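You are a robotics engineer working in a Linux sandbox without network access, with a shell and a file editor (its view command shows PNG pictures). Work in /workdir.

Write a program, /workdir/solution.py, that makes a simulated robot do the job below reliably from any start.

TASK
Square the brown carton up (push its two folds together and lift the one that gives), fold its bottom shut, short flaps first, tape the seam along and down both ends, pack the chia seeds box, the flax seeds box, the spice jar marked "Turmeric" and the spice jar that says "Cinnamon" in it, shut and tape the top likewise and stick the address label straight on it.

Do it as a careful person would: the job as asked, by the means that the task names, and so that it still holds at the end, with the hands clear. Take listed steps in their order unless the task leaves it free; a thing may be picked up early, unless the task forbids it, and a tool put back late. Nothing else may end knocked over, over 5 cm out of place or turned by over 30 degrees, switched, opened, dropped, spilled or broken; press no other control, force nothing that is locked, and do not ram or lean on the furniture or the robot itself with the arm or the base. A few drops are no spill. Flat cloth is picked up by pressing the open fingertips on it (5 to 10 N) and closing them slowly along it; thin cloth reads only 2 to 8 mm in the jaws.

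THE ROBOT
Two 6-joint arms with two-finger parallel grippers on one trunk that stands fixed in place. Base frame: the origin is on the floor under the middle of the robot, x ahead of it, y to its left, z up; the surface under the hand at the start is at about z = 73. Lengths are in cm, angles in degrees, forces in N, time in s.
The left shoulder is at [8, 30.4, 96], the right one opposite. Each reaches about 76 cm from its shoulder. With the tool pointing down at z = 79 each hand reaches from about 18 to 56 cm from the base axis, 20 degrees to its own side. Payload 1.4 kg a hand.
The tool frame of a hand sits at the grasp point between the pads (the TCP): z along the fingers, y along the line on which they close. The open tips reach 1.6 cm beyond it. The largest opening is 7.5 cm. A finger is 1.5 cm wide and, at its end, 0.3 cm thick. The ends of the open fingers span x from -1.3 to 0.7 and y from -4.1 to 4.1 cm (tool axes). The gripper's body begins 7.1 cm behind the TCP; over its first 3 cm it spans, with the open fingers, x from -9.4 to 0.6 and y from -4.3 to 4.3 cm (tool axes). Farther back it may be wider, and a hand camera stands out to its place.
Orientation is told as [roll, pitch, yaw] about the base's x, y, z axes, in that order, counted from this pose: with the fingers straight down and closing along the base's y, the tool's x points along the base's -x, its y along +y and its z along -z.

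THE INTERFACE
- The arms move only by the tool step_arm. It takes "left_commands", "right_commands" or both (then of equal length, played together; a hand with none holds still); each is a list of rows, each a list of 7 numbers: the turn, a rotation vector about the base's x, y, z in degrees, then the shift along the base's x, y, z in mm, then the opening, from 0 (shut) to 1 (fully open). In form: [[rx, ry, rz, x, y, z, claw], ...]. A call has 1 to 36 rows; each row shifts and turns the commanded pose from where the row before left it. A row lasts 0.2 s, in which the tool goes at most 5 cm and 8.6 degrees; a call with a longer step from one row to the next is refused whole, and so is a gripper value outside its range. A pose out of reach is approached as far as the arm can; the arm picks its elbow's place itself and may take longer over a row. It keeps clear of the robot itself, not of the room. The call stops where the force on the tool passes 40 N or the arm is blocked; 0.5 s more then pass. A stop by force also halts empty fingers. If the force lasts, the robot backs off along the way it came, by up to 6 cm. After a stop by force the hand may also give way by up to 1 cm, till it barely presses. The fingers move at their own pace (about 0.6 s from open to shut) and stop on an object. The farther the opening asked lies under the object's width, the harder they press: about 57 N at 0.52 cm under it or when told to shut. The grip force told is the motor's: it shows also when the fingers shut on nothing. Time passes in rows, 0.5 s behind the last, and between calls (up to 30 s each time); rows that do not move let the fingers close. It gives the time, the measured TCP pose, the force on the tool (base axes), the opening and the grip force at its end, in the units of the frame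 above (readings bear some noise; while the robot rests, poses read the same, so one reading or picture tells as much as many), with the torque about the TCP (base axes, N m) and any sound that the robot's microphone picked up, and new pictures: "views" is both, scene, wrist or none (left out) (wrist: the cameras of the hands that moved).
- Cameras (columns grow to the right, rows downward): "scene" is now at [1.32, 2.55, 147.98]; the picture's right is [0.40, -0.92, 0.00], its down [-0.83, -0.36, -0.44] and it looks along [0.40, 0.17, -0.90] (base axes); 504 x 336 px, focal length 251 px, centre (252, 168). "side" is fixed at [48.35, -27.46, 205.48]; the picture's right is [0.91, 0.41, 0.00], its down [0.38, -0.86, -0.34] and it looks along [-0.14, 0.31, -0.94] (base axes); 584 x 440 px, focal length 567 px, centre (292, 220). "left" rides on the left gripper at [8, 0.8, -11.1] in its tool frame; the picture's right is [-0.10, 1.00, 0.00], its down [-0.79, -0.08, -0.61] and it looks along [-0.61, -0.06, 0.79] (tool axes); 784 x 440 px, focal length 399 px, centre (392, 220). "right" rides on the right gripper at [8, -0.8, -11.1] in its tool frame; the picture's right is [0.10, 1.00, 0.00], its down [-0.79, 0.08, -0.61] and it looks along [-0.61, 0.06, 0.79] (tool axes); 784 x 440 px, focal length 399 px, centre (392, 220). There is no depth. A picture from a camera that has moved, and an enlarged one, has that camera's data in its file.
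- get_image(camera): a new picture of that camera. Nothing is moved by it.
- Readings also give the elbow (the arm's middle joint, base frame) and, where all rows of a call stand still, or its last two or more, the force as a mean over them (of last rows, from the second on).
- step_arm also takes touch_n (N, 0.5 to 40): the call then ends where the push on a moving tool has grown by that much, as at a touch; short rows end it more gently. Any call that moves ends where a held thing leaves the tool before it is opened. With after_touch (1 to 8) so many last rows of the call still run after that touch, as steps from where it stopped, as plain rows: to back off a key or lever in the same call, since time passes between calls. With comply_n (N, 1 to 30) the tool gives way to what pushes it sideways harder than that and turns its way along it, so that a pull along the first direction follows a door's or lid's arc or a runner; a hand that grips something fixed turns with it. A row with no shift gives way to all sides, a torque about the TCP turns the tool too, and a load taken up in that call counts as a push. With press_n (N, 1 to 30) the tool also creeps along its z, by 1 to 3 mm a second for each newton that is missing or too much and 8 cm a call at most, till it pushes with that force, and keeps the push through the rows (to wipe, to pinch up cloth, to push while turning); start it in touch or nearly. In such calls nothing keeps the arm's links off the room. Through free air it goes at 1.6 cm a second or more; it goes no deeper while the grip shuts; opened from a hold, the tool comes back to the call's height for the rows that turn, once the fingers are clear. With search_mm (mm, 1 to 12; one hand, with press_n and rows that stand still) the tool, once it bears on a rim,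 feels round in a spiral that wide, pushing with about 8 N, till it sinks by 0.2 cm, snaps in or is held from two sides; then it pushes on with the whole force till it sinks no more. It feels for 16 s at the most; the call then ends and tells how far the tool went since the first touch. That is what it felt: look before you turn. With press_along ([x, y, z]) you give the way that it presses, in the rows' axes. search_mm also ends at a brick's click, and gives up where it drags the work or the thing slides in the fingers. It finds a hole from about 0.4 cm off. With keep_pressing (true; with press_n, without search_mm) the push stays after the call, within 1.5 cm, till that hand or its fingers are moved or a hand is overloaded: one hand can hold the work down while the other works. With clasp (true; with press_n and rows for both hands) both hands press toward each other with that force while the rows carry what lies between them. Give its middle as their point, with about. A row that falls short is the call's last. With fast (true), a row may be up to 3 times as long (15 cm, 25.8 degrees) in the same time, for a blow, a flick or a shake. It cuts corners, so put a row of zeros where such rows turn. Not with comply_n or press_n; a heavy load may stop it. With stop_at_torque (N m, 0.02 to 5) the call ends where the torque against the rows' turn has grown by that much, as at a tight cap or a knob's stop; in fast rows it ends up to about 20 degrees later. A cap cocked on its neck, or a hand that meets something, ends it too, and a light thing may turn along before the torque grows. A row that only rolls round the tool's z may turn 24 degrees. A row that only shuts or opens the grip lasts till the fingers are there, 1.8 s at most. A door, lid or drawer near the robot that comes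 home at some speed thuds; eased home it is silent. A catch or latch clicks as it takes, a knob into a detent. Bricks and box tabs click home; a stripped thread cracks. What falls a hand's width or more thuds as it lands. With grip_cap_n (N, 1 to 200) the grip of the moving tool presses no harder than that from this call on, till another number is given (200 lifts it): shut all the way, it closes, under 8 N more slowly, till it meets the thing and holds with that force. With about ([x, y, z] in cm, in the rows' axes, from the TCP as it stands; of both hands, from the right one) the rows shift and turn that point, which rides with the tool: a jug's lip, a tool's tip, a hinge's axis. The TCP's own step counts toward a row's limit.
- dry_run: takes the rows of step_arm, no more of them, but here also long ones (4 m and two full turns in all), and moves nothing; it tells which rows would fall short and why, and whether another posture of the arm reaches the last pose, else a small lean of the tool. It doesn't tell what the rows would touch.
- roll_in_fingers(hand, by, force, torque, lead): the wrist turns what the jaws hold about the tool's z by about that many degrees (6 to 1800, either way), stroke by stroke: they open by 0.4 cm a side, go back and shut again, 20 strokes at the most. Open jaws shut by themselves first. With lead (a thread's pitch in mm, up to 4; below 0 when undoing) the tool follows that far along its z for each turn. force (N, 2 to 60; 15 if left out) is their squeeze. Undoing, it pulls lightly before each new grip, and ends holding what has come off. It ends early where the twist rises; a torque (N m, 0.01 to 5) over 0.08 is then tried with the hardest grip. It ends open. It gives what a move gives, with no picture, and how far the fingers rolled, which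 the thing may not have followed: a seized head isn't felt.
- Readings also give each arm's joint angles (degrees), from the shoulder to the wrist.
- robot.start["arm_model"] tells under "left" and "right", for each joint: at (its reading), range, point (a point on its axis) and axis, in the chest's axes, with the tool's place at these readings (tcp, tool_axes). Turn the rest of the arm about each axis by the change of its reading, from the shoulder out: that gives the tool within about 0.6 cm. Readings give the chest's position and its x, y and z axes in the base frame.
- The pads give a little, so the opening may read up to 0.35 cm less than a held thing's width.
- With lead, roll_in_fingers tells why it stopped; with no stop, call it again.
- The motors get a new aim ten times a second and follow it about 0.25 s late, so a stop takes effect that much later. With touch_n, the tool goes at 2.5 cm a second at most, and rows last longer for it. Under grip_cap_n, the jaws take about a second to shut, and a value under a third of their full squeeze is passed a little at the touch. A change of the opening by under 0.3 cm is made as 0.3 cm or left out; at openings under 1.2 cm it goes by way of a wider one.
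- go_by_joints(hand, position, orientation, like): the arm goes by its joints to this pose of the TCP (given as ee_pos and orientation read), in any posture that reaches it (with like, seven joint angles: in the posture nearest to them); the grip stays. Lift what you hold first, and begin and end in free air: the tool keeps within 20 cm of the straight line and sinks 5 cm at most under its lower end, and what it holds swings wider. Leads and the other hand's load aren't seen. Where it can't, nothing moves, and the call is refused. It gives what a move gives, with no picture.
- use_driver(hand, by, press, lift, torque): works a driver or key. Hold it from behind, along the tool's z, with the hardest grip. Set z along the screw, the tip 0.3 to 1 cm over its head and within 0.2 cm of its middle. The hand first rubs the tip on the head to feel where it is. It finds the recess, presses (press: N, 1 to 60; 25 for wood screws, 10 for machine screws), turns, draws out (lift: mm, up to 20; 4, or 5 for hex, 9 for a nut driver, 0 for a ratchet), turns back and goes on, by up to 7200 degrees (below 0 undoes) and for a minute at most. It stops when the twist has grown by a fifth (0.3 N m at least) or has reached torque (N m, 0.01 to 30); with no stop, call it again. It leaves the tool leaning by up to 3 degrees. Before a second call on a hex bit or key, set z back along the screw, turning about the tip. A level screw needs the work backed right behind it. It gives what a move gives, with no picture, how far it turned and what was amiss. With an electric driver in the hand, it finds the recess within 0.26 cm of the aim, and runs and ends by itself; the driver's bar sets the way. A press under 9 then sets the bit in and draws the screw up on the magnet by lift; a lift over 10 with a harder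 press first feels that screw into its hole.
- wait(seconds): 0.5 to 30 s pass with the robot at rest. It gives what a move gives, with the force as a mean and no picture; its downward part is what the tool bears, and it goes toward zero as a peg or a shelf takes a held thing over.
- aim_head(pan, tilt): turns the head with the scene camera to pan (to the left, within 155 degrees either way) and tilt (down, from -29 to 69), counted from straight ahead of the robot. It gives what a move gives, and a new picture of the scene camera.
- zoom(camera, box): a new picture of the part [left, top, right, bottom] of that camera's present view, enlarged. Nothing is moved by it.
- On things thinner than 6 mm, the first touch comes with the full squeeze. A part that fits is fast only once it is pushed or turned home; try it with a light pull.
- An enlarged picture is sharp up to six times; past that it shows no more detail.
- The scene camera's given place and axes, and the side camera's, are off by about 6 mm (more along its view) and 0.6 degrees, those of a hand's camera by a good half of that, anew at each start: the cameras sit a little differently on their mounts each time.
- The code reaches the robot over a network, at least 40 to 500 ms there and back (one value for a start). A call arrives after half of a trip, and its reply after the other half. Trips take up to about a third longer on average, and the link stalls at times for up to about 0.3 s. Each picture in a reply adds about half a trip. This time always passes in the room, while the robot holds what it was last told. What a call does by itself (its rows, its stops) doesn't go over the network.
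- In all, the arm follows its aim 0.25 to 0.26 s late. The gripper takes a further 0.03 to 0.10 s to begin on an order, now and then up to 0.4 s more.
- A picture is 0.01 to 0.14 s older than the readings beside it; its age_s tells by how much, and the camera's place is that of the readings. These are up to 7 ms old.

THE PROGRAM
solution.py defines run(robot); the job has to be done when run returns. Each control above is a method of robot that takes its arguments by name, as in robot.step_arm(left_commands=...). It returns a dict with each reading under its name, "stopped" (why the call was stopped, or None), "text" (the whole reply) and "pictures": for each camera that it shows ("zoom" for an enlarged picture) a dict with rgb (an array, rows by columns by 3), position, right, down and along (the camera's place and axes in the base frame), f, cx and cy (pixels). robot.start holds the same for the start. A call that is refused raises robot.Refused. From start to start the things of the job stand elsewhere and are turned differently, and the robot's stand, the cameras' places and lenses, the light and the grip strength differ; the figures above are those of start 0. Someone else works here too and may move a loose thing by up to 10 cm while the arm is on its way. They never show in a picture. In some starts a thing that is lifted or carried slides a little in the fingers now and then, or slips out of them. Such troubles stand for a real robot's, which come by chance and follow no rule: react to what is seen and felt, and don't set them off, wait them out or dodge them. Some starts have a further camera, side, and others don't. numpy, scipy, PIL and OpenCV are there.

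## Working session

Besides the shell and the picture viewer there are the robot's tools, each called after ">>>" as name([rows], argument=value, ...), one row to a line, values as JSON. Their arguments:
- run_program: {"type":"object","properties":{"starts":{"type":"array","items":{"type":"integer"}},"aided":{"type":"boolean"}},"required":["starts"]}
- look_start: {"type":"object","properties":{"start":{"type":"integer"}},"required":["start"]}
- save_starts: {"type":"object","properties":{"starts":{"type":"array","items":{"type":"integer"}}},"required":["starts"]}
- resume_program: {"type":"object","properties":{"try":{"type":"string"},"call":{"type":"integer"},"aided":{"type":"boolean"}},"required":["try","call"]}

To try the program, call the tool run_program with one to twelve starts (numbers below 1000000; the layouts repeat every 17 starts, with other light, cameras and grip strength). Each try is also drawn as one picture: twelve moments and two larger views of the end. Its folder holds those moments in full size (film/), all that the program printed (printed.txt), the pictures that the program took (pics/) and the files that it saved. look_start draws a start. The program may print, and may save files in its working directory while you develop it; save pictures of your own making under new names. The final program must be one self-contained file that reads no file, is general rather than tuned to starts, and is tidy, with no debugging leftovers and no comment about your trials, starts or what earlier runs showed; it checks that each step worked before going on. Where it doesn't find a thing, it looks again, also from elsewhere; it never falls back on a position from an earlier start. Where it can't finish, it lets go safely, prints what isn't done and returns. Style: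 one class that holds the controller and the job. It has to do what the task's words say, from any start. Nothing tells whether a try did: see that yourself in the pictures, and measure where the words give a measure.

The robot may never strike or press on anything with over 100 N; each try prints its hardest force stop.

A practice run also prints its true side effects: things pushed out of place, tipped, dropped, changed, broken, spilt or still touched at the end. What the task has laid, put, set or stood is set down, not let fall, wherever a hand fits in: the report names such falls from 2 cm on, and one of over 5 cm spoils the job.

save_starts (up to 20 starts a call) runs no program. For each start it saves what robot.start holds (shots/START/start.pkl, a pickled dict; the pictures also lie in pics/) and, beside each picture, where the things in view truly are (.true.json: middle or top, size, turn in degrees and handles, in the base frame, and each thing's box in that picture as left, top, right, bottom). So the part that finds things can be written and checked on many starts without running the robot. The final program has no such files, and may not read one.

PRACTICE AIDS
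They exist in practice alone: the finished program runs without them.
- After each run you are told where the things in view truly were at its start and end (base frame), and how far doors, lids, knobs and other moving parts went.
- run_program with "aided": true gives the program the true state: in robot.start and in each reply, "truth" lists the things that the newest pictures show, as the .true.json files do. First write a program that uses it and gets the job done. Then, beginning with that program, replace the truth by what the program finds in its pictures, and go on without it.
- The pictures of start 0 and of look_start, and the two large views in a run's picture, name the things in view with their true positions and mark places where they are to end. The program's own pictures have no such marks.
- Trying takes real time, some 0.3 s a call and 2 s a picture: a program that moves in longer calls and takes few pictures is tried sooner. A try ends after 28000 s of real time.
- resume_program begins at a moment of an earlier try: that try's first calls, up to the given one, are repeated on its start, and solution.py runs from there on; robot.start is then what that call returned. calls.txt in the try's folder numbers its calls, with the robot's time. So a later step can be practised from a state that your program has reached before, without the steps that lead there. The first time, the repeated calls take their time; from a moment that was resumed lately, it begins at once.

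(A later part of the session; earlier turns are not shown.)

>>> run_program(starts=[1,2,4,5,6,7,8,9,10,11,12,13])

```text
start 1: the program crashed; ended at 79 s after 35 calls; force stops 0; side effects: none; picture: runs/049_start1/film.png
truly, at the start (base frame, cm): brown carton middle [40.9, -8.2, 73.2], turned -102.0 degrees; chia seeds box middle [47.4, 16.7, 77.2], turned 97.0 degrees; brown carton inside top [36.8, -7.4, 79.8], turned -102.0 degrees; flax seeds box middle [46.8, 27.3, 77.2], turned 88.0 degrees; spice jar middle [55.9, 17.3, 77.0], turned 103.0 degrees; spice jar middle [55.3, 27.8, 77.0], turned 85.0 degrees; address label middle [37.0, 21.3, 81.0], turned 93.0 degrees; brown carton left bottom flap middle [33.8, -4.2, 73.8], turned to 0.0 degrees (shut 90.0, open 0.0); brown carton front bottom flap middle [32.9, -6.6, 73.2], turned to 0.0 degrees (shut 90.0, open 0.0); brown carton left wall middle [41.4, -5.8, 73.8], turned to 2.0 degrees (shut 90.0, open 0.0); brown carton back bottom flap middle [30.3, -19.3, 74.0], turned to 0.0 degrees (shut 90.0, open 0.0); brown carton back wall middle [38.3, -20.9, 74.0], turned to 178.0 degrees (shut 90.0, open 0.0); brown carton left top flap middle [49.0, -7.3, 73.8], turned to 0.0 degrees (shut 90.0, open 0.0); brown carton front top flap middle [48.9, -9.8, 73.2], turned to 0.0 degrees (shut 90.0, open 0.0); label feeder middle [33.2, 21.1, 77.2], turned 93.0 degrees; brown carton back top flap middle [46.3, -22.6, 74.0], turned to 0.0 degrees (shut 90.0, open 0.0)
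truly, at the end (base frame, cm): chia seeds box middle [47.4, 16.7, 77.2], turned 97.0 degrees; brown carton inside top [36.8, -7.4, 79.8], turned -102.0 degrees; flax seeds box middle [46.8, 27.3, 77.2], turned 88.0 degrees; spice jar middle [55.9, 17.3, 77.0], turned 103.0 degrees; spice jar middle [55.3, 27.8, 77.0], turned 85.0 degrees; address label middle [37.0, 21.3, 81.0], turned 93.0 degrees; brown carton back bottom flap middle [30.3, -19.3, 74.0], turned to 0.0 degrees (shut 90.0, open 0.0); brown carton right bottom flap middle [30.2, -21.9, 73.4], turned to -0.0 degrees (shut 90.0, open 0.0); brown carton back wall middle [38.3, -20.9, 74.0], turned to 178.0 degrees (shut 90.0, open 0.0); brown carton right wall middle [37.8, -23.4, 73.4], turned to 2.0 degrees (shut 90.0, open 0.0); brown carton front bottom flap middle [32.9, -6.6, 73.2], turned to 0.0 degrees (shut 90.0, open 0.0); brown carton left bottom flap middle [33.8, -4.2, 73.8], turned to 0.0 degrees (shut 90.0, open 0.0); brown carton back top flap middle [46.3, -22.6, 74.0], turned to 0.0 degrees (shut 90.0, open 0.0); brown carton left wall middle [41.4, -5.8, 73.8], turned to 2.0 degrees (shut 90.0, open 0.0); brown carton front top flap middle [48.9, -9.8, 73.2], turned to 0.0 degrees (shut 90.0, open 0.0); brown carton left top flap middle [49.0, -7.3, 73.8], turned to 0.0 degrees (shut 90.0, open 0.0)
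truly, parts that move: brown carton left bottom flap turns from 90 (shut) to 0 (open) degrees: 0 at the start, 0 to 0 on the way, 0 at the end; brown carton front bottom flap turns from 90 (shut) to 0 (open) degrees: 0 at the start, 0 to 0 on the way, 0 at the end; brown carton left wall turns from 90 (shut) to 0 (open) degrees: 2 at the start, 2 to 2 on the way, 2 at the end; brown carton back bottom flap turns from 90 (shut) to 0 (open) degrees: 0 at the start, 0 to 0 on the way, 0 at the end; brown carton back wall turns from 90 (shut) to 0 (open) degrees: 178 at the start, 178 to 178 on the way, 178 at the end; brown carton left top flap turns from 90 (shut) to 0 (open) degrees: 0 at the start, 0 to 0 on the way, 0 at the end; brown carton front top flap turns from 90 (shut) to 0 (open) degrees: 0 at the start, 0 to 0 on the way, 0 at the end; brown carton back top flap turns from 90 (shut) to 0 (open) degrees: 0 at the start, 0 to 0 on the way, 0 at the end
Traceback (most recent call last):
  File "solution.py", line 632, in run
    keep('views', b.hand_views('left', target) + b.hand_views('right', target)); b.mark('views')
                                                 ~~~~~~~~~~~~^^^^^^^^^^^^^^^^^
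  File "solution.py", line 584, in hand_views
    reply = self.travel(hand, self.pose_at(hand, angles[nearest]), FULL_OPENING, hold=2, views='wrist')
  File "solution.py", line 530, in travel
    return self.move(hand, *frames, goal, step=4.5, **options)
           ~~~~~~~~~^^^^^^^^^^^^^^^^^^^^^^^^^^^^^^^^^^^^^^^^^^
  File "solution.py", line 511, in move
    return self.follow({hand: waypoints}, openings=None if opening is None else {hand: opening}, **options)
           ~~~~~~~~~~~^^^^^^^^^^^^^^^^^^^^^^^^^^^^^^^^^^^^^^^^^^^^^^^^^^^^^^^^^^^^^^^^^^^^^^^^^^^^^^^^^^^^^
  File "solution.py", line 470, in follow
    reply = self.send(targets, options)
  File "solution.py", line 506, in send
    raise Trouble('an arm was stopped: ' + str(reply['stopped'] or 'out of reach'))
<run_path>.Trouble: an arm was stopped: out of reach

start 2: the program crashed; ended at 90 s after 30 calls; force stops 0; side effects: none; picture: runs/049_start2/film.png
truly, at the start (base frame, cm): brown carton middle [40.4, -10.0, 73.2], turned -94.0 degrees; chia seeds box middle [32.5, 17.2, 77.2], turned 21.0 degrees; brown carton inside top [36.2, -9.7, 79.8], turned -94.0 degrees; flax seeds box middle [42.7, 20.3, 77.2], turned 12.0 degrees; spice jar middle [35.2, 9.1, 77.0], turned 27.0 degrees; spice jar middle [45.2, 12.2, 77.0], turned 9.0 degrees; address label middle [34.5, 28.4, 81.0], turned 17.0 degrees; lid middle [35.2, 9.1, 79.9], turned 27.0 degrees; label feeder middle [33.4, 32.0, 77.2], turned 17.0 degrees; lid middle [45.2, 12.2, 79.9], turned 9.0 degrees; parcel parts tray middle [36.3, 22.5, 73.4], turned 17.0 degrees; brown carton left bottom flap middle [32.8, -6.9, 73.8], turned to 0.0 degrees (shut 90.0, open 0.0); brown carton front bottom flap middle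 [32.2, -9.4, 73.2], turned to 0.0 degrees (shut 90.0, open 0.0); brown carton back bottom flap middle [31.4, -22.4, 74.0], turned to 0.0 degrees (shut 90.0, open 0.0); brown carton left wall middle [40.5, -7.4, 73.8], turned to 2.0 degrees (shut 90.0, open 0.0); brown carton back wall middle [39.5, -22.9, 74.0], turned to 178.0 degrees (shut 90.0, open 0.0)
truly, at the end (base frame, cm): chia seeds box middle [32.5, 17.2, 77.2], turned 21.0 degrees; brown carton inside top [36.2, -9.7, 79.8], turned -94.0 degrees; flax seeds box middle [42.7, 20.3, 77.2], turned 12.0 degrees; spice jar middle [35.2, 9.1, 77.0], turned 27.0 degrees; spice jar middle [45.2, 12.2, 77.0], turned 9.0 degrees; address label middle [34.5, 28.4, 81.0], turned 17.0 degrees; brown carton back bottom flap middle [31.4, -22.4, 74.0], turned to 0.0 degrees (shut 90.0, open 0.0); brown carton right bottom flap middle [31.6, -24.9, 73.4], turned to -0.0 degrees (shut 90.0, open 0.0); brown carton back wall middle [39.5, -22.9, 74.0], turned to 178.0 degrees (shut 90.0, open 0.0); brown carton front bottom flap middle [32.2, -9.4, 73.2], turned to 0.0 degrees (shut 90.0, open 0.0); brown carton left bottom flap middle [32.8, -6.9, 73.8], turned to 0.0 degrees (shut 90.0, open 0.0); brown carton left wall middle [40.5, -7.4, 73.8], turned to 2.0 degrees (shut 90.0, open 0.0); brown carton back top flap middle [47.6, -23.5, 74.0], turned to 0.0 degrees (shut 90.0, open 0.0); red tape gun middle [37.8, -45.0, 76.4], turned -4.0 degrees; brown carton front top flap middle [48.5, -10.5, 73.2], turned to 0.0 degrees (shut 90.0, open 0.0); parcel fittings tray middle [37.9, -45.6, 73.4], turned -94.0 degrees
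truly, parts that move: brown carton left bottom flap turns from 90 (shut) to 0 (open) degrees: 0 at the start, 0 to 0 on the way, 0 at the end; brown carton front bottom flap turns from 90 (shut) to 0 (open) degrees: 0 at the start, 0 to 0 on the way, 0 at the end; brown carton back bottom flap turns from 90 (shut) to 0 (open) degrees: 0 at the start, 0 to 0 on the way, 0 at the end; brown carton left wall turns from 90 (shut) to 0 (open) degrees: 2 at the start, 2 to 2 on the way, 2 at the end; brown carton back wall turns from 90 (shut) to 0 (open) degrees: 178 at the start, 178 to 178 on the way, 178 at the end; brown carton left top flap turns from 90 (shut) to 0 (open) degrees: 0 at the start, 0 to 0 on the way, 0 at the end; brown carton front top flap turns from 90 (shut) to 0 (open) degrees: 0 at the start, 0 to 0 on the way, 0 at the end; brown carton back top flap turns from 90 (shut) to 0 (open) degrees: 0 at the start, 0 to 0 on the way, 0 at the end
Traceback (most recent call last):
  File "solution.py", line 632, in run
    keep('views', b.hand_views('left', target) + b.hand_views('right', target)); b.mark('views')
                                                 ~~~~~~~~~~~~^^^^^^^^^^^^^^^^^
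  File "solution.py", line 584, in hand_views
    reply = self.travel(hand, self.pose_at(hand, angles[nearest]), FULL_OPENING, hold=2, views='wrist')
  File "solution.py", line 530, in travel
    return self.move(hand, *frames, goal, step=4.5, **options)
           ~~~~~~~~~^^^^^^^^^^^^^^^^^^^^^^^^^^^^^^^^^^^^^^^^^^
  File "solution.py", line 511, in move
    return self.follow({hand: waypoints}, openings=None if opening is None else {hand: opening}, **options)
           ~~~~~~~~~~~^^^^^^^^^^^^^^^^^^^^^^^^^^^^^^^^^^^^^^^^^^^^^^^^^^^^^^^^^^^^^^^^^^^^^^^^^^^^^^^^^^^^^
  File "solution.py", line 470, in follow
    reply = self.send(targets, options)
  File "solution.py", line 506, in send
    raise Trouble('an arm was stopped: ' + str(reply['stopped'] or 'out of reach'))
<run_path>.Trouble: an arm was stopped: out of reach

start 4: the program ran to its end; ended at 124 s after 40 calls; force stops 0; side effects: none; picture: runs/049_start4/film.png
truly, at the start (base frame, cm): brown carton middle [51.7, -6.3, 73.2], turned -82.0 degrees; chia seeds box middle [52.4, 25.7, 77.2], turned -93.0 degrees; brown carton inside top [47.5, -6.9, 79.8], turned -82.0 degrees; flax seeds box middle [51.0, 15.1, 77.2], turned -102.0 degrees; spice jar middle [44.0, 26.6, 77.0], turned -87.0 degrees; spice jar middle [42.6, 16.2, 77.0], turned -105.0 degrees; address label middle [61.7, 19.2, 81.0], turned -97.0 degrees; brown carton left bottom flap middle [43.7, -4.9, 73.8], turned to 0.0 degrees (shut 90.0, open 0.0); brown carton front bottom flap middle [43.7, -7.5, 73.2], turned to 0.0 degrees (shut 90.0, open 0.0); lid middle [42.6, 16.2, 79.9], turned -105.0 degrees; brown carton back bottom flap middle [45.5, -20.3, 74.0], turned to 0.0 degrees (shut 90.0, open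 0.0); brown carton left wall middle [51.4, -3.8, 73.8], turned to 2.0 degrees (shut 90.0, open 0.0); lid middle [44.0, 26.6, 79.9], turned -87.0 degrees; brown carton back wall middle [53.5, -19.2, 74.0], turned to 178.0 degrees (shut 90.0, open 0.0); brown carton left top flap middle [59.0, -2.7, 73.8], turned to 0.0 degrees (shut 90.0, open 0.0); brown carton front top flap middle [59.8, -5.2, 73.2], turned to 0.0 degrees (shut 90.0, open 0.0)
truly, at the end (base frame, cm): brown carton middle [51.7, -6.3, 73.2], turned -82.0 degrees; chia seeds box middle [52.4, 25.7, 77.2], turned -93.0 degrees; brown carton inside top [47.5, -6.9, 79.8], turned -82.0 degrees; flax seeds box middle [51.0, 15.1, 77.2], turned -102.0 degrees; spice jar middle [44.0, 26.6, 77.0], turned -87.0 degrees; spice jar middle [42.6, 16.2, 77.0], turned -105.0 degrees; address label middle [61.7, 19.2, 81.0], turned -97.0 degrees; lid middle [44.0, 26.6, 79.9], turned -87.0 degrees; parcel fittings tray middle [54.4, -44.1, 73.4], turned -89.0 degrees
truly, parts that move: brown carton left bottom flap turns from 90 (shut) to 0 (open) degrees: 0 at the start, 0 to 0 on the way, 0 at the end; brown carton front bottom flap turns from 90 (shut) to 0 (open) degrees: 0 at the start, 0 to 0 on the way, 0 at the end; brown carton back bottom flap turns from 90 (shut) to 0 (open) degrees: 0 at the start, 0 to 0 on the way, 0 at the end; brown carton left wall turns from 90 (shut) to 0 (open) degrees: 2 at the start, 2 to 2 on the way, 2 at the end; brown carton back wall turns from 90 (shut) to 0 (open) degrees: 178 at the start, 178 to 178 on the way, 178 at the end; brown carton left top flap turns from 90 (shut) to 0 (open) degrees: 0 at the start, 0 to 0 on the way, 0 at the end; brown carton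 front top flap turns from 90 (shut) to 0 (open) degrees: 0 at the start, 0 to 0 on the way, 0 at the end; brown carton right bottom flap turns from 90 (shut) to 0 (open) degrees: -0 at the start, -0 to -0 on the way, -0 at the end
[39] views t=120 real=121 cpu=2

start 5: the program ran to its end; ended at 100 s after 37 calls; force stops 0; side effects: none; picture: runs/049_start5/film.png
truly, at the start (base frame, cm): brown carton middle [34.4, -13.4, 73.2], turned -92.0 degrees; chia seeds box middle [36.9, 15.4, 77.2], turned -87.0 degrees; brown carton inside top [30.2, -13.3, 79.8], turned -92.0 degrees; flax seeds box middle [36.7, 4.7, 77.2], turned -96.0 degrees; spice jar middle [28.4, 15.4, 77.0], turned -81.0 degrees; spice jar middle [28.2, 4.9, 77.0], turned -99.0 degrees; address label middle [46.9, 10.1, 81.0], turned -91.0 degrees; lid middle [28.4, 15.4, 79.9], turned -81.0 degrees; lid middle [28.2, 4.9, 79.9], turned -99.0 degrees; brown carton left wall middle [34.5, -10.9, 73.8], turned to 2.0 degrees (shut 90.0, open 0.0); brown carton left bottom flap middle [26.7, -10.7, 73.8], turned to 0.0 degrees (shut 90.0, open 0.0); brown carton front bottom flap middle [26.3, -13.2, 73.2], turned to 0.0 degrees (shut 90.0, open 0.0); brown carton left top flap middle [42.2, -11.1, 73.8], turned to 0.0 degrees (shut 90.0, open 0.0); parcel parts tray middle [40.8, 10.2, 73.4], turned -91.0 degrees; brown carton front top flap middle [42.5, -13.6, 73.2], turned to 0.0 degrees (shut 90.0, open 0.0); brown carton back wall middle [34.1, -26.4, 74.0], turned to 178.0 degrees (shut 90.0, open 0.0)
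truly, at the end (base frame, cm): brown carton middle [34.4, -13.4, 73.2], turned -92.0 degrees; chia seeds box middle [36.9, 15.4, 77.2], turned -87.0 degrees; brown carton inside top [30.2, -13.3, 79.8], turned -92.0 degrees; flax seeds box middle [36.7, 4.7, 77.2], turned -96.0 degrees; spice jar middle [28.4, 15.4, 77.0], turned -81.0 degrees; spice jar middle [28.2, 4.9, 77.0], turned -99.0 degrees; address label middle [46.9, 10.1, 81.0], turned -91.0 degrees; red tape gun middle [39.3, -48.0, 76.4], turned -3.0 degrees; parcel fittings tray middle [39.4, -48.6, 73.4], turned -93.0 degrees; brown carton back bottom flap middle [25.9, -26.2, 74.0], turned to 0.0 degrees (shut 90.0, open 0.0); brown carton back wall middle [34.1, -26.4, 74.0], turned to 178.0 degrees (shut 90.0, open 0.0); brown carton right top flap middle [41.7, -29.1, 73.4], turned to -0.0 degrees (shut 90.0, open 0.0); brown carton back top flap middle [42.2, -26.6, 74.0], turned to 0.0 degrees (shut 90.0, open 0.0)
truly, parts that move: brown carton left wall turns from 90 (shut) to 0 (open) degrees: 2 at the start, 2 to 2 on the way, 2 at the end; brown carton left bottom flap turns from 90 (shut) to 0 (open) degrees: 0 at the start, 0 to 0 on the way, 0 at the end; brown carton front bottom flap turns from 90 (shut) to 0 (open) degrees: 0 at the start, 0 to 0 on the way, 0 at the end; brown carton left top flap turns from 90 (shut) to 0 (open) degrees: 0 at the start, 0 to 0 on the way, 0 at the end; brown carton front top flap turns from 90 (shut) to 0 (open) degrees: 0 at the start, 0 to 0 on the way, 0 at the end; brown carton back wall turns from 90 (shut) to 0 (open) degrees: 178 at the start, 178 to 178 on the way, 178 at the end; brown carton back bottom flap turns from 90 (shut) to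 0 (open) degrees: 0 at the start, 0 to 0 on the way, 0 at the end; brown carton back top flap turns from 90 (shut) to 0 (open) degrees: 0 at the start, 0 to 0 on the way, 0 at the end
[36] views t=97 real=110 cpu=2

start 6: the program crashed; ended at 77 s after 32 calls; force stops 0; side effects: none; picture: runs/049_start6/film.png
truly, at the start (base frame, cm): brown carton middle [44.8, -28.2, 73.2], turned 29.0 degrees; chia seeds box middle [45.8, 25.5, 77.2], turned -154.0 degrees; brown carton inside top [46.8, -31.9, 79.8], turned 29.0 degrees; flax seeds box middle [35.9, 21.4, 77.2], turned -163.0 degrees; spice jar middle [42.4, 33.2, 77.0], turned -148.0 degrees; spice jar middle [32.7, 29.3, 77.0], turned -166.0 degrees; address label middle [44.8, 14.1, 81.0], turned -158.0 degrees; brown carton left top flap middle [38.9, -22.6, 73.8], turned to 0.0 degrees (shut 90.0, open 0.0); brown carton front top flap middle [40.9, -21.0, 73.2], turned to 0.0 degrees (shut 90.0, open 0.0); lid middle [32.7, 29.3, 79.9], turned -166.0 degrees; lid middle [42.4, 33.2, 79.9], turned -148.0 degrees; brown carton left wall middle [42.6, -29.4, 73.8], turned to 2.0 degrees (shut 90.0, open 0.0); brown carton back top flap middle [52.3, -14.8, 74.0], turned to 0.0 degrees (shut 90.0, open 0.0); brown carton right top flap middle [54.7, -13.9, 73.4], turned to -0.0 degrees (shut 90.0, open 0.0); label feeder middle [46.3, 10.6, 77.2], turned -158.0 degrees; brown carton back wall middle [56.2, -21.9, 74.0], turned to 178.0 degrees (shut 90.0, open 0.0)
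truly, at the end (base frame, cm): brown carton middle [44.8, -28.2, 73.2], turned 29.0 degrees; chia seeds box middle [45.8, 25.5, 77.2], turned -154.0 degrees; brown carton inside top [46.8, -31.9, 79.8], turned 29.0 degrees; flax seeds box middle [35.9, 21.4, 77.2], turned -163.0 degrees; spice jar middle [42.4, 33.2, 77.0], turned -148.0 degrees; spice jar middle [32.7, 29.3, 77.0], turned -166.0 degrees; address label middle [44.8, 14.1, 81.0], turned -158.0 degrees; brown carton left top flap middle [38.9, -22.6, 73.8], turned to 0.0 degrees (shut 90.0, open 0.0); brown carton front top flap middle [40.9, -21.0, 73.2], turned to 0.0 degrees (shut 90.0, open 0.0); brown carton left wall middle [42.6, -29.4, 73.8], turned to 2.0 degrees (shut 90.0, open 0.0); brown carton left bottom flap middle [46.3, -36.2, 73.8], turned to 0.0 degrees (shut 90.0, open 0.0); brown carton front bottom flap middle [48.7, -35.3, 73.2], turned to 0.0 degrees (shut 90.0, open 0.0); brown carton back top flap middle [52.3, -14.8, 74.0], turned to 0.0 degrees (shut 90.0, open 0.0); lid middle [32.7, 29.3, 79.9], turned -166.0 degrees; brown carton back wall middle [56.2, -21.9, 74.0], turned to 178.0 degrees (shut 90.0, open 0.0); lid middle [42.4, 33.2, 79.9], turned -148.0 degrees
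truly, parts that move: brown carton left top flap turns from 90 (shut) to 0 (open) degrees: 0 at the start, 0 to 0 on the way, 0 at the end; brown carton front top flap turns from 90 (shut) to 0 (open) degrees: 0 at the start, 0 to 0 on the way, 0 at the end; brown carton left wall turns from 90 (shut) to 0 (open) degrees: 2 at the start, 2 to 2 on the way, 2 at the end; brown carton back top flap turns from 90 (shut) to 0 (open) degrees: 0 at the start, 0 to 0 on the way, 0 at the end; brown carton right top flap turns from 90 (shut) to 0 (open) degrees: -0 at the start, -0 to -0 on the way, -0 at the end; brown carton back wall turns from 90 (shut) to 0 (open) degrees: 178 at the start, 178 to 178 on the way, 178 at the end; brown carton left bottom flap turns from 90 (shut) to 0 (open) degrees: 0 at the start, 0 to 0 on the way, 0 at the end; brown carton front bottom flap turns from 90 (shut) to 0 (open) degrees: 0 at the start, 0 to 0 on the way, 0 at the end
Traceback (most recent call last):
  File "solution.py", line 632, in run
    keep('views', b.hand_views('left', target) + b.hand_views('right', target)); b.mark('views')
                                                 ~~~~~~~~~~~~^^^^^^^^^^^^^^^^^
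  File "solution.py", line 584, in hand_views
    reply = self.travel(hand, self.pose_at(hand, angles[nearest]), FULL_OPENING, hold=2, views='wrist')
  File "solution.py", line 530, in travel
    return self.move(hand, *frames, goal, step=4.5, **options)
           ~~~~~~~~~^^^^^^^^^^^^^^^^^^^^^^^^^^^^^^^^^^^^^^^^^^
  File "solution.py", line 511, in move
    return self.follow({hand: waypoints}, openings=None if opening is None else {hand: opening}, **options)
           ~~~~~~~~~~~^^^^^^^^^^^^^^^^^^^^^^^^^^^^^^^^^^^^^^^^^^^^^^^^^^^^^^^^^^^^^^^^^^^^^^^^^^^^^^^^^^^^^
  File "solution.py", line 470, in follow
    reply = self.send(targets, options)
  File "solution.py", line 506, in send
    raise Trouble('an arm was stopped: ' + str(reply['stopped'] or 'out of reach'))
<run_path>.Trouble: an arm was stopped: out of reach

start 7: the program crashed; ended at 76 s after 30 calls; force stops 0; side effects: none; picture: runs/049_start7/film.png
truly, at the start (base frame, cm): brown carton middle [34.3, -18.7, 73.2], turned -83.0 degrees; chia seeds box middle [34.0, 18.4, 77.2], turned -86.0 degrees; brown carton inside top [30.1, -19.3, 79.8], turned -83.0 degrees; flax seeds box middle [34.1, 7.7, 77.2], turned -95.0 degrees; spice jar middle [25.5, 18.2, 77.0], turned -80.0 degrees; spice jar middle [25.6, 7.7, 77.0], turned -98.0 degrees; address label middle [44.1, 13.3, 81.0], turned -90.0 degrees; brown carton left wall middle [34.0, -16.2, 73.8], turned to 2.0 degrees (shut 90.0, open 0.0); brown carton left bottom flap middle [26.3, -17.2, 73.8], turned to 0.0 degrees (shut 90.0, open 0.0); brown carton front bottom flap middle [26.2, -19.7, 73.2], turned to 0.0 degrees (shut 90.0, open 0.0); brown carton left top flap middle [41.7, -15.3, 73.8], turned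 to 0.0 degrees (shut 90.0, open 0.0); lid middle [25.6, 7.7, 79.9], turned -98.0 degrees; brown carton front top flap middle [42.4, -17.7, 73.2], turned to 0.0 degrees (shut 90.0, open 0.0); lid middle [25.5, 18.2, 79.9], turned -80.0 degrees; brown carton back wall middle [35.9, -31.6, 74.0], turned to 178.0 degrees (shut 90.0, open 0.0); brown carton back bottom flap middle [27.8, -32.6, 74.0], turned to 0.0 degrees (shut 90.0, open 0.0)
truly, at the end (base frame, cm): brown carton middle [34.3, -18.7, 73.2], turned -83.0 degrees; chia seeds box middle [34.0, 18.4, 77.2], turned -86.0 degrees; brown carton inside top [30.1, -19.3, 79.8], turned -83.0 degrees; flax seeds box middle [34.1, 7.7, 77.2], turned -95.0 degrees; spice jar middle [25.5, 18.2, 77.0], turned -80.0 degrees; spice jar middle [25.6, 7.7, 77.0], turned -98.0 degrees; address label middle [44.1, 13.3, 81.0], turned -90.0 degrees; brown carton front bottom flap middle [26.2, -19.7, 73.2], turned to 0.0 degrees (shut 90.0, open 0.0); brown carton left bottom flap middle [26.3, -17.2, 73.8], turned to 0.0 degrees (shut 90.0, open 0.0); brown carton back bottom flap middle [27.8, -32.6, 74.0], turned to 0.0 degrees (shut 90.0, open 0.0); brown carton left wall middle [34.0, -16.2, 73.8], turned to 2.0 degrees (shut 90.0, open 0.0); brown carton back wall middle [35.9, -31.6, 74.0], turned to 178.0 degrees (shut 90.0, open 0.0); brown carton left top flap middle [41.7, -15.3, 73.8], turned to 0.0 degrees (shut 90.0, open 0.0); brown carton front top flap middle [42.4, -17.7, 73.2], turned to 0.0 degrees (shut 90.0, open 0.0); brown carton back top flap middle [44.0, -30.6, 74.0], turned to 0.0 degrees (shut 90.0, open 0.0); lid middle [25.6, 7.7, 79.9], turned -98.0 degrees
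truly, parts that move: brown carton left wall turns from 90 (shut) to 0 (open) degrees: 2 at the start, 2 to 2 on the way, 2 at the end; brown carton left bottom flap turns from 90 (shut) to 0 (open) degrees: 0 at the start, 0 to 0 on the way, 0 at the end; brown carton front bottom flap turns from 90 (shut) to 0 (open) degrees: 0 at the start, 0 to 0 on the way, 0 at the end; brown carton left top flap turns from 90 (shut) to 0 (open) degrees: 0 at the start, 0 to 0 on the way, 0 at the end; brown carton front top flap turns from 90 (shut) to 0 (open) degrees: 0 at the start, 0 to 0 on the way, 0 at the end; brown carton back wall turns from 90 (shut) to 0 (open) degrees: 178 at the start, 178 to 178 on the way, 178 at the end; brown carton back bottom flap turns from 90 (shut) to 0 (open) degrees: 0 at the start, 0 to 0 on the way, 0 at the end; brown carton back top flap turns from 90 (shut) to 0 (open) degrees: 0 at the start, 0 to 0 on the way, 0 at the end
Traceback (most recent call last):
  File "solution.py", line 632, in run
    keep('views', b.hand_views('left', target) + b.hand_views('right', target)); b.mark('views')
                                                 ~~~~~~~~~~~~^^^^^^^^^^^^^^^^^
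  File "solution.py", line 584, in hand_views
    reply = self.travel(hand, self.pose_at(hand, angles[nearest]), FULL_OPENING, hold=2, views='wrist')
  File "solution.py", line 530, in travel
    return self.move(hand, *frames, goal, step=4.5, **options)
           ~~~~~~~~~^^^^^^^^^^^^^^^^^^^^^^^^^^^^^^^^^^^^^^^^^^
  File "solution.py", line 511, in move
    return self.follow({hand: waypoints}, openings=None if opening is None else {hand: opening}, **options)
           ~~~~~~~~~~~^^^^^^^^^^^^^^^^^^^^^^^^^^^^^^^^^^^^^^^^^^^^^^^^^^^^^^^^^^^^^^^^^^^^^^^^^^^^^^^^^^^^^
  File "solution.py", line 470, in follow
    reply = self.send(targets, options)
  File "solution.py", line 506, in send
    raise Trouble('an arm was stopped: ' + str(reply['stopped'] or 'out of reach'))
<run_path>.Trouble: an arm was stopped: out of reach

start 8: the program ran to its end; ended at 108 s after 40 calls; force stops 0; side effects: none; picture: runs/049_start8/film.png
truly, at the start (base frame, cm): brown carton middle [35.7, -22.0, 73.2], turned -91.0 degrees; chia seeds box middle [35.7, 9.2, 77.2], turned -81.0 degrees; brown carton inside top [31.5, -22.0, 79.8], turned -91.0 degrees; flax seeds box middle [36.6, -1.5, 77.2], turned -90.0 degrees; spice jar middle [27.2, 8.2, 77.0], turned -75.0 degrees; spice jar middle [28.2, -2.2, 77.0], turned -93.0 degrees; address label middle [46.2, 4.9, 81.0], turned -85.0 degrees; brown carton left wall middle [35.7, -19.5, 73.8], turned to 2.0 degrees (shut 90.0, open 0.0); brown carton left bottom flap middle [28.0, -19.4, 73.8], turned to 0.0 degrees (shut 90.0, open 0.0); brown carton front bottom flap middle [27.5, -21.9, 73.2], turned to 0.0 degrees (shut 90.0, open 0.0); brown carton left top flap middle [43.4, -19.6, 73.8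], turned to 0.0 degrees (shut 90.0, open 0.0); brown carton front top flap middle [43.8, -22.1, 73.2], turned to 0.0 degrees (shut 90.0, open 0.0); brown carton back wall middle [35.5, -35.0, 74.0], turned to 178.0 degrees (shut 90.0, open 0.0); lid middle [28.2, -2.2, 79.9], turned -93.0 degrees; brown carton back bottom flap middle [27.4, -34.9, 74.0], turned to 0.0 degrees (shut 90.0, open 0.0); brown carton back top flap middle [43.7, -35.1, 74.0], turned to 0.0 degrees (shut 90.0, open 0.0)
truly, at the end (base frame, cm): brown carton middle [35.7, -22.0, 73.2], turned -91.0 degrees; chia seeds box middle [35.7, 9.2, 77.2], turned -81.0 degrees; brown carton inside top [31.5, -22.0, 79.8], turned -91.0 degrees; flax seeds box middle [36.6, -1.5, 77.2], turned -90.0 degrees; spice jar middle [27.2, 8.2, 77.0], turned -75.0 degrees; spice jar middle [28.2, -2.2, 77.0], turned -93.0 degrees; address label middle [46.2, 4.9, 81.0], turned -85.0 degrees; red tape gun middle [37.8, -63.6, 76.4], turned 0.0 degrees; brown carton back bottom flap middle [27.4, -34.9, 74.0], turned to 0.0 degrees (shut 90.0, open 0.0); parcel fittings tray middle [38.0, -64.1, 73.4], turned -90.0 degrees; brown carton right wall middle [35.5, -37.6, 73.4], turned to 2.0 degrees (shut 90.0, open 0.0); brown carton back wall middle [35.5, -35.0, 74.0], turned to 178.0 degrees (shut 90.0, open 0.0); brown carton right top flap middle [43.3, -37.6, 73.4], turned to -0.0 degrees (shut 90.0, open 0.0); brown carton back top flap middle [43.7, -35.1, 74.0], turned to 0.0 degrees (shut 90.0, open 0.0); brown carton front bottom flap middle [27.5, -21.9, 73.2], turned to 0.0 degrees (shut 90.0, open 0.0); brown carton left bottom flap middle [28.0, -19.4, 73.8], turned to 0.0 degrees (shut 90.0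, open 0.0)
truly, parts that move: brown carton left wall turns from 90 (shut) to 0 (open) degrees: 2 at the start, 2 to 2 on the way, 2 at the end; brown carton left bottom flap turns from 90 (shut) to 0 (open) degrees: 0 at the start, 0 to 0 on the way, 0 at the end; brown carton front bottom flap turns from 90 (shut) to 0 (open) degrees: 0 at the start, 0 to 0 on the way, 0 at the end; brown carton left top flap turns from 90 (shut) to 0 (open) degrees: 0 at the start, 0 to 0 on the way, 0 at the end; brown carton front top flap turns from 90 (shut) to 0 (open) degrees: 0 at the start, 0 to 0 on the way, 0 at the end; brown carton back wall turns from 90 (shut) to 0 (open) degrees: 178 at the start, 178 to 178 on the way, 178 at the end; brown carton back bottom flap turns from 90 (shut) to 0 (open) degrees: 0 at the start, 0 to 0 on the way, 0 at the end; brown carton back top flap turns from 90 (shut) to 0 (open) degrees: 0 at the start, 0 to 0 on the way, 0 at the end
[39] views t=104 real=115 cpu=2

start 9: the program crashed; ended at 81 s after 35 calls; force stops 0; side effects: none; picture: runs/049_start9/film.png
truly, at the start (base frame, cm): brown carton middle [42.8, -20.7, 73.2], turned -42.0 degrees; chia seeds box middle [34.0, 11.9, 77.2], turned 4.0 degrees; brown carton inside top [40.0, -23.9, 79.8], turned -42.0 degrees; flax seeds box middle [44.7, 11.9, 77.2], turned -5.0 degrees; spice jar middle [34.3, 3.4, 77.0], turned 10.0 degrees; spice jar middle [44.8, 3.4, 77.0], turned -8.0 degrees; address label middle [39.2, 22.0, 81.0], turned 0.0 degrees; lid middle [34.3, 3.4, 79.9], turned 10.0 degrees; lid middle [44.8, 3.4, 79.9], turned -8.0 degrees; parcel parts tray middle [39.2, 15.9, 73.4], turned 0.0 degrees; label feeder middle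 [39.2, 25.8, 77.2], turned 0.0 degrees; brown carton left bottom flap middle [35.7, -24.8, 73.8], turned to 0.0 degrees (shut 90.0, open 0.0); brown carton left wall middle [41.0, -19.0, 73.8], turned to 2.0 degrees (shut 90.0, open 0.0); brown carton front bottom flap middle [37.3, -26.7, 73.2], turned to 0.0 degrees (shut 90.0, open 0.0); brown carton left top flap middle [46.2, -13.3, 73.8], turned to 0.0 degrees (shut 90.0, open 0.0); brown carton front top flap middle [48.3, -14.7, 73.2], turned to 0.0 degrees (shut 90.0, open 0.0)
truly, at the end (base frame, cm): brown carton middle [42.8, -20.7, 73.2], turned -42.0 degrees; chia seeds box middle [34.0, 11.9, 77.2], turned 4.0 degrees; brown carton inside top [40.0, -23.9, 79.8], turned -42.0 degrees; flax seeds box middle [44.7, 11.9, 77.2], turned -5.0 degrees; spice jar middle [34.3, 3.4, 77.0], turned 10.0 degrees; spice jar middle [44.8, 3.4, 77.0], turned -8.0 degrees; address label middle [39.2, 22.0, 81.0], turned 0.0 degrees; brown carton left bottom flap middle [35.7, -24.8, 73.8], turned to 0.0 degrees (shut 90.0, open 0.0); brown carton front bottom flap middle [37.3, -26.7, 73.2], turned to 0.0 degrees (shut 90.0, open 0.0); brown carton left wall middle [41.0, -19.0, 73.8], turned to 2.0 degrees (shut 90.0, open 0.0); lid middle [34.3, 3.4, 79.9], turned 10.0 degrees; brown carton left top flap middle [46.2, -13.3, 73.8], turned to 0.0 degrees (shut 90.0, open 0.0); brown carton front top flap middle [48.3, -14.7, 73.2], turned to 0.0 degrees (shut 90.0, open 0.0); brown carton back bottom flap middle [46.9, -35.5, 74.0], turned to 0.0 degrees (shut 90.0, open 0.0); lid middle [44.8, 3.4, 79.9], turned -8.0 degrees; brown carton back wall middle [52.4, -29.5, 74.0], turned to 178.0 degrees (shut 90.0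, open 0.0)
truly, parts that move: brown carton left bottom flap turns from 90 (shut) to 0 (open) degrees: 0 at the start, 0 to 0 on the way, 0 at the end; brown carton left wall turns from 90 (shut) to 0 (open) degrees: 2 at the start, 2 to 2 on the way, 2 at the end; brown carton front bottom flap turns from 90 (shut) to 0 (open) degrees: 0 at the start, 0 to 0 on the way, 0 at the end; brown carton left top flap turns from 90 (shut) to 0 (open) degrees: 0 at the start, 0 to 0 on the way, 0 at the end; brown carton front top flap turns from 90 (shut) to 0 (open) degrees: 0 at the start, 0 to 0 on the way, 0 at the end; brown carton back bottom flap turns from 90 (shut) to 0 (open) degrees: 0 at the start, 0 to 0 on the way, 0 at the end; brown carton back wall turns from 90 (shut) to 0 (open) degrees: 178 at the start, 178 to 178 on the way, 178 at the end; brown carton back top flap turns from 90 (shut) to 0 (open) degrees: 0 at the start, 0 to 0 on the way, 0 at the end
Traceback (most recent call last):
  File "solution.py", line 632, in run
    keep('views', b.hand_views('left', target) + b.hand_views('right', target)); b.mark('views')
                                                 ~~~~~~~~~~~~^^^^^^^^^^^^^^^^^
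  File "solution.py", line 584, in hand_views
    reply = self.travel(hand, self.pose_at(hand, angles[nearest]), FULL_OPENING, hold=2, views='wrist')
  File "solution.py", line 530, in travel
    return self.move(hand, *frames, goal, step=4.5, **options)
           ~~~~~~~~~^^^^^^^^^^^^^^^^^^^^^^^^^^^^^^^^^^^^^^^^^^
  File "solution.py", line 511, in move
    return self.follow({hand: waypoints}, openings=None if opening is None else {hand: opening}, **options)
           ~~~~~~~~~~~^^^^^^^^^^^^^^^^^^^^^^^^^^^^^^^^^^^^^^^^^^^^^^^^^^^^^^^^^^^^^^^^^^^^^^^^^^^^^^^^^^^^^
  File "solution.py", line 470, in follow
    reply = self.send(targets, options)
  File "solution.py", line 506, in send
    raise Trouble('an arm was stopped: ' + str(reply['stopped'] or 'out of reach'))
<run_path>.Trouble: an arm was stopped: out of reach

start 10: the program ran to its end; ended at 104 s after 35 calls; force stops 0; side effects: none; picture: runs/049_start10/film.png
truly, at the start (base frame, cm): brown carton middle [40.4, -20.5, 73.2], turned -105.0 degrees; chia seeds box middle [41.2, 14.2, 77.2], turned -85.0 degrees; brown carton inside top [36.4, -19.4, 79.8], turned -105.0 degrees; flax seeds box middle [41.4, 3.5, 77.2], turned -94.0 degrees; spice jar middle [32.7, 13.8, 77.0], turned -79.0 degrees; spice jar middle [32.9, 3.3, 77.0], turned -97.0 degrees; address label middle [51.4, 9.2, 81.0], turned -89.0 degrees; brown carton left bottom flap middle [33.6, -16.0, 73.8], turned to 0.0 degrees (shut 90.0, open 0.0); brown carton left wall middle [41.1, -18.1, 73.8], turned to 2.0 degrees (shut 90.0, open 0.0); brown carton front bottom flap middle [32.6, -18.3, 73.2], turned to 0.0 degrees (shut 90.0, open 0.0); brown carton back bottom flap middle [29.1, -30.9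, 74.0], turned to 0.0 degrees (shut 90.0, open 0.0); brown carton back wall middle [37.0, -33.0, 74.0], turned to 178.0 degrees (shut 90.0, open 0.0); brown carton left top flap middle [48.6, -20.2, 73.8], turned to 0.0 degrees (shut 90.0, open 0.0); brown carton front top flap middle [48.3, -22.7, 73.2], turned to 0.0 degrees (shut 90.0, open 0.0); brown carton back top flap middle [44.8, -35.2, 74.0], turned to 0.0 degrees (shut 90.0, open 0.0); lid middle [32.9, 3.3, 79.9], turned -97.0 degrees
truly, at the end (base frame, cm): brown carton middle [40.4, -20.5, 73.2], turned -105.0 degrees; chia seeds box middle [41.2, 14.2, 77.2], turned -85.0 degrees; brown carton inside top [36.4, -19.4, 79.8], turned -105.0 degrees; flax seeds box middle [41.4, 3.5, 77.2], turned -94.0 degrees; spice jar middle [32.7, 13.8, 77.0], turned -79.0 degrees; spice jar middle [32.9, 3.3, 77.0], turned -97.0 degrees; address label middle [51.4, 9.2, 81.0], turned -89.0 degrees; red tape gun middle [44.0, -57.9, 76.4], turned 2.0 degrees; parcel fittings tray middle [44.2, -58.4, 73.4], turned -88.0 degrees; brown carton back bottom flap middle [29.1, -30.9, 74.0], turned to 0.0 degrees (shut 90.0, open 0.0); brown carton right wall middle [36.3, -35.5, 73.4], turned to 2.0 degrees (shut 90.0, open 0.0); brown carton back wall middle [37.0, -33.0, 74.0], turned to 178.0 degrees (shut 90.0, open 0.0); brown carton right top flap middle [43.7, -37.5, 73.4], turned to -0.0 degrees (shut 90.0, open 0.0); brown carton back top flap middle [44.8, -35.2, 74.0], turned to 0.0 degrees (shut 90.0, open 0.0)
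truly, parts that move: brown carton left bottom flap turns from 90 (shut) to 0 (open) degrees: 0 at the start, 0 to 0 on the way, 0 at the end; brown carton left wall turns from 90 (shut) to 0 (open) degrees: 2 at the start, 2 to 2 on the way, 2 at the end; brown carton front bottom flap turns from 90 (shut) to 0 (open) degrees: 0 at the start, 0 to 0 on the way, 0 at the end; brown carton back bottom flap turns from 90 (shut) to 0 (open) degrees: 0 at the start, 0 to 0 on the way, 0 at the end; brown carton back wall turns from 90 (shut) to 0 (open) degrees: 178 at the start, 178 to 178 on the way, 178 at the end; brown carton left top flap turns from 90 (shut) to 0 (open) degrees: 0 at the start, 0 to 0 on the way, 0 at the end; brown carton front top flap turns from 90 (shut) to 0 (open) degrees: 0 at the start, 0 to 0 on the way, 0 at the end; brown carton back top flap turns from 90 (shut) to 0 (open) degrees: 0 at the start, 0 to 0 on the way, 0 at the end
[34] views t=100 real=110 cpu=2

start 11: the program crashed; ended at 86 s after 32 calls; force stops 0; side effects: none; picture: runs/049_start11/film.png
truly, at the start (base frame, cm): brown carton middle [41.4, -8.6, 73.2], turned -72.0 degrees; chia seeds box middle [46.1, 31.5, 77.2], turned -137.0 degrees; brown carton inside top [37.3, -9.9, 79.8], turned -72.0 degrees; flax seeds box middle [37.8, 24.7, 77.2], turned -146.0 degrees; spice jar middle [40.6, 37.9, 77.0], turned -131.0 degrees; spice jar middle [32.4, 31.3, 77.0], turned -149.0 degrees; address label middle [48.4, 20.3, 81.0], turned -141.0 degrees; lid middle [32.4, 31.3, 79.9], turned -149.0 degrees; lid middle [40.6, 37.9, 79.9], turned -131.0 degrees; brown carton left bottom flap middle [33.2, -8.5, 73.8], turned to 0.0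 degrees (shut 90.0, open 0.0); parcel parts tray middle [44.6, 25.1, 73.4], turned -141.0 degrees; brown carton front bottom flap middle [33.6, -11.1, 73.2], turned to 0.0 degrees (shut 90.0, open 0.0); brown carton left wall middle [40.6, -6.2, 73.8], turned to 2.0 degrees (shut 90.0, open 0.0); label feeder middle [50.8, 17.4, 77.2], turned -141.0 degrees; brown carton left top flap middle [48.0, -3.9, 73.8], turned to 0.0 degrees (shut 90.0, open 0.0); brown carton front top flap middle [49.1, -6.1, 73.2], turned to 0.0 degrees (shut 90.0, open 0.0)
truly, at the end (base frame, cm): brown carton middle [41.4, -8.6, 73.2], turned -72.0 degrees; chia seeds box middle [46.1, 31.5, 77.2], turned -137.0 degrees; brown carton inside top [37.3, -9.9, 79.8], turned -72.0 degrees; flax seeds box middle [37.8, 24.7, 77.2], turned -146.0 degrees; spice jar middle [40.6, 37.9, 77.0], turned -131.0 degrees; spice jar middle [32.4, 31.3, 77.0], turned -149.0 degrees; address label middle [48.4, 20.3, 81.0], turned -141.0 degrees; brown carton back bottom flap middle [37.5, -23.4, 74.0], turned to 0.0 degrees (shut 90.0, open 0.0); brown carton right bottom flap middle [38.7, -25.7, 73.4], turned to -0.0 degrees (shut 90.0, open 0.0); brown carton front bottom flap middle [33.6, -11.1, 73.2], turned to 0.0 degrees (shut 90.0, open 0.0); brown carton left bottom flap middle [33.2, -8.5, 73.8], turned to 0.0 degrees (shut 90.0, open 0.0); brown carton back wall middle [45.3, -21.0, 74.0], turned to 178.0 degrees (shut 90.0, open 0.0); brown carton left wall middle [40.6, -6.2, 73.8], turned to 2.0 degrees (shut 90.0, open 0.0); brown carton back top flap middle [53.0, -18.5, 74.0], turned to 0.0 degrees (shut 90.0, open 0.0); lid middle [32.4, 31.3, 79.9], turned -149.0 degrees; lid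 middle [40.6, 37.9, 79.9], turned -131.0 degrees
truly, parts that move: brown carton left bottom flap turns from 90 (shut) to 0 (open) degrees: 0 at the start, 0 to 0 on the way, 0 at the end; brown carton front bottom flap turns from 90 (shut) to 0 (open) degrees: 0 at the start, 0 to 0 on the way, 0 at the end; brown carton left wall turns from 90 (shut) to 0 (open) degrees: 2 at the start, 2 to 2 on the way, 2 at the end; brown carton left top flap turns from 90 (shut) to 0 (open) degrees: 0 at the start, 0 to 0 on the way, 0 at the end; brown carton front top flap turns from 90 (shut) to 0 (open) degrees: 0 at the start, 0 to 0 on the way, 0 at the end; brown carton back bottom flap turns from 90 (shut) to 0 (open) degrees: 0 at the start, 0 to 0 on the way, 0 at the end; brown carton back wall turns from 90 (shut) to 0 (open) degrees: 178 at the start, 178 to 178 on the way, 178 at the end; brown carton back top flap turns from 90 (shut) to 0 (open) degrees: 0 at the start, 0 to 0 on the way, 0 at the end
Traceback (most recent call last):
  File "solution.py", line 632, in run
    keep('views', b.hand_views('left', target) + b.hand_views('right', target)); b.mark('views')
                                                 ~~~~~~~~~~~~^^^^^^^^^^^^^^^^^
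  File "solution.py", line 584, in hand_views
    reply = self.travel(hand, self.pose_at(hand, angles[nearest]), FULL_OPENING, hold=2, views='wrist')
  File "solution.py", line 530, in travel
    return self.move(hand, *frames, goal, step=4.5, **options)
           ~~~~~~~~~^^^^^^^^^^^^^^^^^^^^^^^^^^^^^^^^^^^^^^^^^^
  File "solution.py", line 511, in move
    return self.follow({hand: waypoints}, openings=None if opening is None else {hand: opening}, **options)
           ~~~~~~~~~~~^^^^^^^^^^^^^^^^^^^^^^^^^^^^^^^^^^^^^^^^^^^^^^^^^^^^^^^^^^^^^^^^^^^^^^^^^^^^^^^^^^^^^
  File "solution.py", line 470, in follow
    reply = self.send(targets, options)
  File "solution.py", line 506, in send
    raise Trouble('an arm was stopped: ' + str(reply['stopped'] or 'out of reach'))
<run_path>.Trouble: an arm was stopped: out of reach

start 12: the program ran to its end; ended at 104 s after 35 calls; force stops 0; side effects: none; picture: runs/049_start12/film.png
truly, at the start (base frame, cm): brown carton middle [40.8, -10.3, 73.2], turned 5.0 degrees; chia seeds box middle [40.4, 27.8, 77.2], turned -20.0 degrees; brown carton inside top [41.2, -14.5, 79.8], turned 5.0 degrees; flax seeds box middle [50.2, 23.5, 77.2], turned -29.0 degrees; spice jar middle [37.2, 20.0, 77.0], turned -14.0 degrees; spice jar middle [46.8, 15.7, 77.0], turned -32.0 degrees; address label middle [49.3, 35.0, 81.0], turned -24.0 degrees; brown carton left top flap middle [37.7, -2.8, 73.8], turned to 0.0 degrees (shut 90.0, open 0.0); brown carton left wall middle [38.3, -10.6, 73.8], turned to 2.0 degrees (shut 90.0, open 0.0); brown carton front top flap middle [40.1, -2.2, 73.2], turned to 0.0 degrees (shut 90.0, open 0.0); brown carton left bottom flap middle [39.0, -18.3, 73.8], turned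 to 0.0 degrees (shut 90.0, open 0.0); brown carton front bottom flap middle [41.5, -18.4, 73.2], turned to 0.0 degrees (shut 90.0, open 0.0); lid middle [37.2, 20.0, 79.9], turned -14.0 degrees; lid middle [46.8, 15.7, 79.9], turned -32.0 degrees; brown carton back top flap middle [53.1, -1.1, 74.0], turned to 0.0 degrees (shut 90.0, open 0.0); brown carton back wall middle [53.8, -9.2, 74.0], turned to 178.0 degrees (shut 90.0, open 0.0)
truly, at the end (base frame, cm): brown carton middle [40.8, -10.3, 73.2], turned 5.0 degrees; chia seeds box middle [40.4, 27.8, 77.2], turned -20.0 degrees; brown carton inside top [41.2, -14.5, 79.8], turned 5.0 degrees; flax seeds box middle [50.2, 23.5, 77.2], turned -29.0 degrees; spice jar middle [37.2, 20.0, 77.0], turned -14.0 degrees; spice jar middle [46.8, 15.7, 77.0], turned -32.0 degrees; address label middle [49.3, 35.0, 81.0], turned -24.0 degrees; red tape gun middle [42.8, -46.7, 76.4], turned 3.0 degrees; parcel fittings tray middle [43.0, -47.2, 73.4], turned -87.0 degrees; label feeder middle [50.8, 38.5, 77.2], turned -24.0 degrees; lid middle [37.2, 20.0, 79.9], turned -14.0 degrees
truly, parts that move: brown carton left top flap turns from 90 (shut) to 0 (open) degrees: 0 at the start, 0 to 0 on the way, 0 at the end; brown carton left wall turns from 90 (shut) to 0 (open) degrees: 2 at the start, 2 to 2 on the way, 2 at the end; brown carton front top flap turns from 90 (shut) to 0 (open) degrees: 0 at the start, 0 to 0 on the way, 0 at the end; brown carton left bottom flap turns from 90 (shut) to 0 (open) degrees: 0 at the start, 0 to 0 on the way, 0 at the end; brown carton front bottom flap turns from 90 (shut) to 0 (open) degrees: 0 at the start, 0 to 0 on the way, 0 at the end; brown carton back top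 flap turns from 90 (shut) to 0 (open) degrees: 0 at the start, 0 to 0 on the way, 0 at the end; brown carton back wall turns from 90 (shut) to 0 (open) degrees: 178 at the start, 178 to 178 on the way, 178 at the end; brown carton back bottom flap turns from 90 (shut) to 0 (open) degrees: 0 at the start, 0 to 0 on the way, 0 at the end
[34] views t=101 real=111 cpu=2

start 13: the program ran to its end; ended at 103 s after 35 calls; force stops 0; side effects: none; picture: runs/049_start13/film.png
truly, at the start (base frame, cm): brown carton middle [51.3, -6.8, 73.2], turned -70.0 degrees; chia seeds box middle [55.8, 38.9, 77.2], turned -172.0 degrees; brown carton inside top [47.3, -8.3, 79.8], turned -70.0 degrees; flax seeds box middle [45.1, 38.1, 77.2], turned 179.0 degrees; spice jar middle [55.0, 47.4, 77.0], turned -166.0 degrees; spice jar middle [44.5, 46.6, 77.0], turned 176.0 degrees; address label middle [51.3, 28.4, 81.0], turned -176.0 degrees; lid middle [44.5, 46.6, 79.9], turned 176.0 degrees; brown carton left bottom flap middle [43.1, -7.1, 73.8], turned to 0.0 degrees (shut 90.0, open 0.0); brown carton front bottom flap middle [43.6, -9.6, 73.2], turned to 0.0 degrees (shut 90.0, open 0.0); brown carton left wall middle [50.4, -4.5, 73.8], turned to 2.0 degrees (shut 90.0, open 0.0); lid middle [55.0, 47.4, 79.9], turned -166.0 degrees; brown carton left top flap middle [57.7, -1.9, 73.8], turned to 0.0 degrees (shut 90.0, open 0.0); brown carton back bottom flap middle [48.0, -21.8, 74.0], turned to 0.0 degrees (shut 90.0, open 0.0); label feeder middle [51.6, 24.6, 77.2], turned -176.0 degrees; brown carton front top flap middle [58.9, -4.1, 73.2], turned to 0.0 degrees (shut 90.0, open 0.0)
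truly, at the end (base frame, cm): brown carton middle [51.3, -6.8, 73.2], turned -70.0 degrees; chia seeds box middle [55.8, 38.9, 77.2], turned -172.0 degrees; brown carton inside top [47.3, -8.3, 79.8], turned -70.0 degrees; flax seeds box middle [45.1, 38.1, 77.2], turned 179.0 degrees; spice jar middle [55.0, 47.4, 77.0], turned -166.0 degrees; spice jar middle [44.5, 46.6, 77.0], turned 176.0 degrees; address label middle [51.3, 28.4, 81.0], turned -176.0 degrees; lid middle [44.5, 46.6, 79.9], turned 176.0 degrees; lid middle [55.0, 47.4, 79.9], turned -166.0 degrees; parcel fittings tray middle [49.3, -45.0, 73.4], turned -86.0 degrees; red tape gun middle [49.1, -44.5, 76.4], turned 4.0 degrees; parcel parts tray middle [50.9, 34.5, 73.4], turned -176.0 degrees
truly, parts that move: brown carton left bottom flap turns from 90 (shut) to 0 (open) degrees: 0 at the start, 0 to 0 on the way, 0 at the end; brown carton front bottom flap turns from 90 (shut) to 0 (open) degrees: 0 at the start, 0 to 0 on the way, 0 at the end; brown carton left wall turns from 90 (shut) to 0 (open) degrees: 2 at the start, 2 to 2 on the way, 2 at the end; brown carton left top flap turns from 90 (shut) to 0 (open) degrees: 0 at the start, 0 to 0 on the way, 0 at the end; brown carton back bottom flap turns from 90 (shut) to 0 (open) degrees: 0 at the start, 0 to 0 on the way, 0 at the end; brown carton front top flap turns from 90 (shut) to 0 (open) degrees: 0 at the start, 0 to 0 on the way, 0 at the end; brown carton back wall turns from 90 (shut) to 0 (open) degrees: 178 at the start, 178 to 178 on the way, 178 at the end; brown carton right bottom flap turns from 90 (shut) to 0 (open) degrees: -0 at the start, -0 to -0 on the way, -0 at the end
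[34] views t=100 real=103 cpu=2
```

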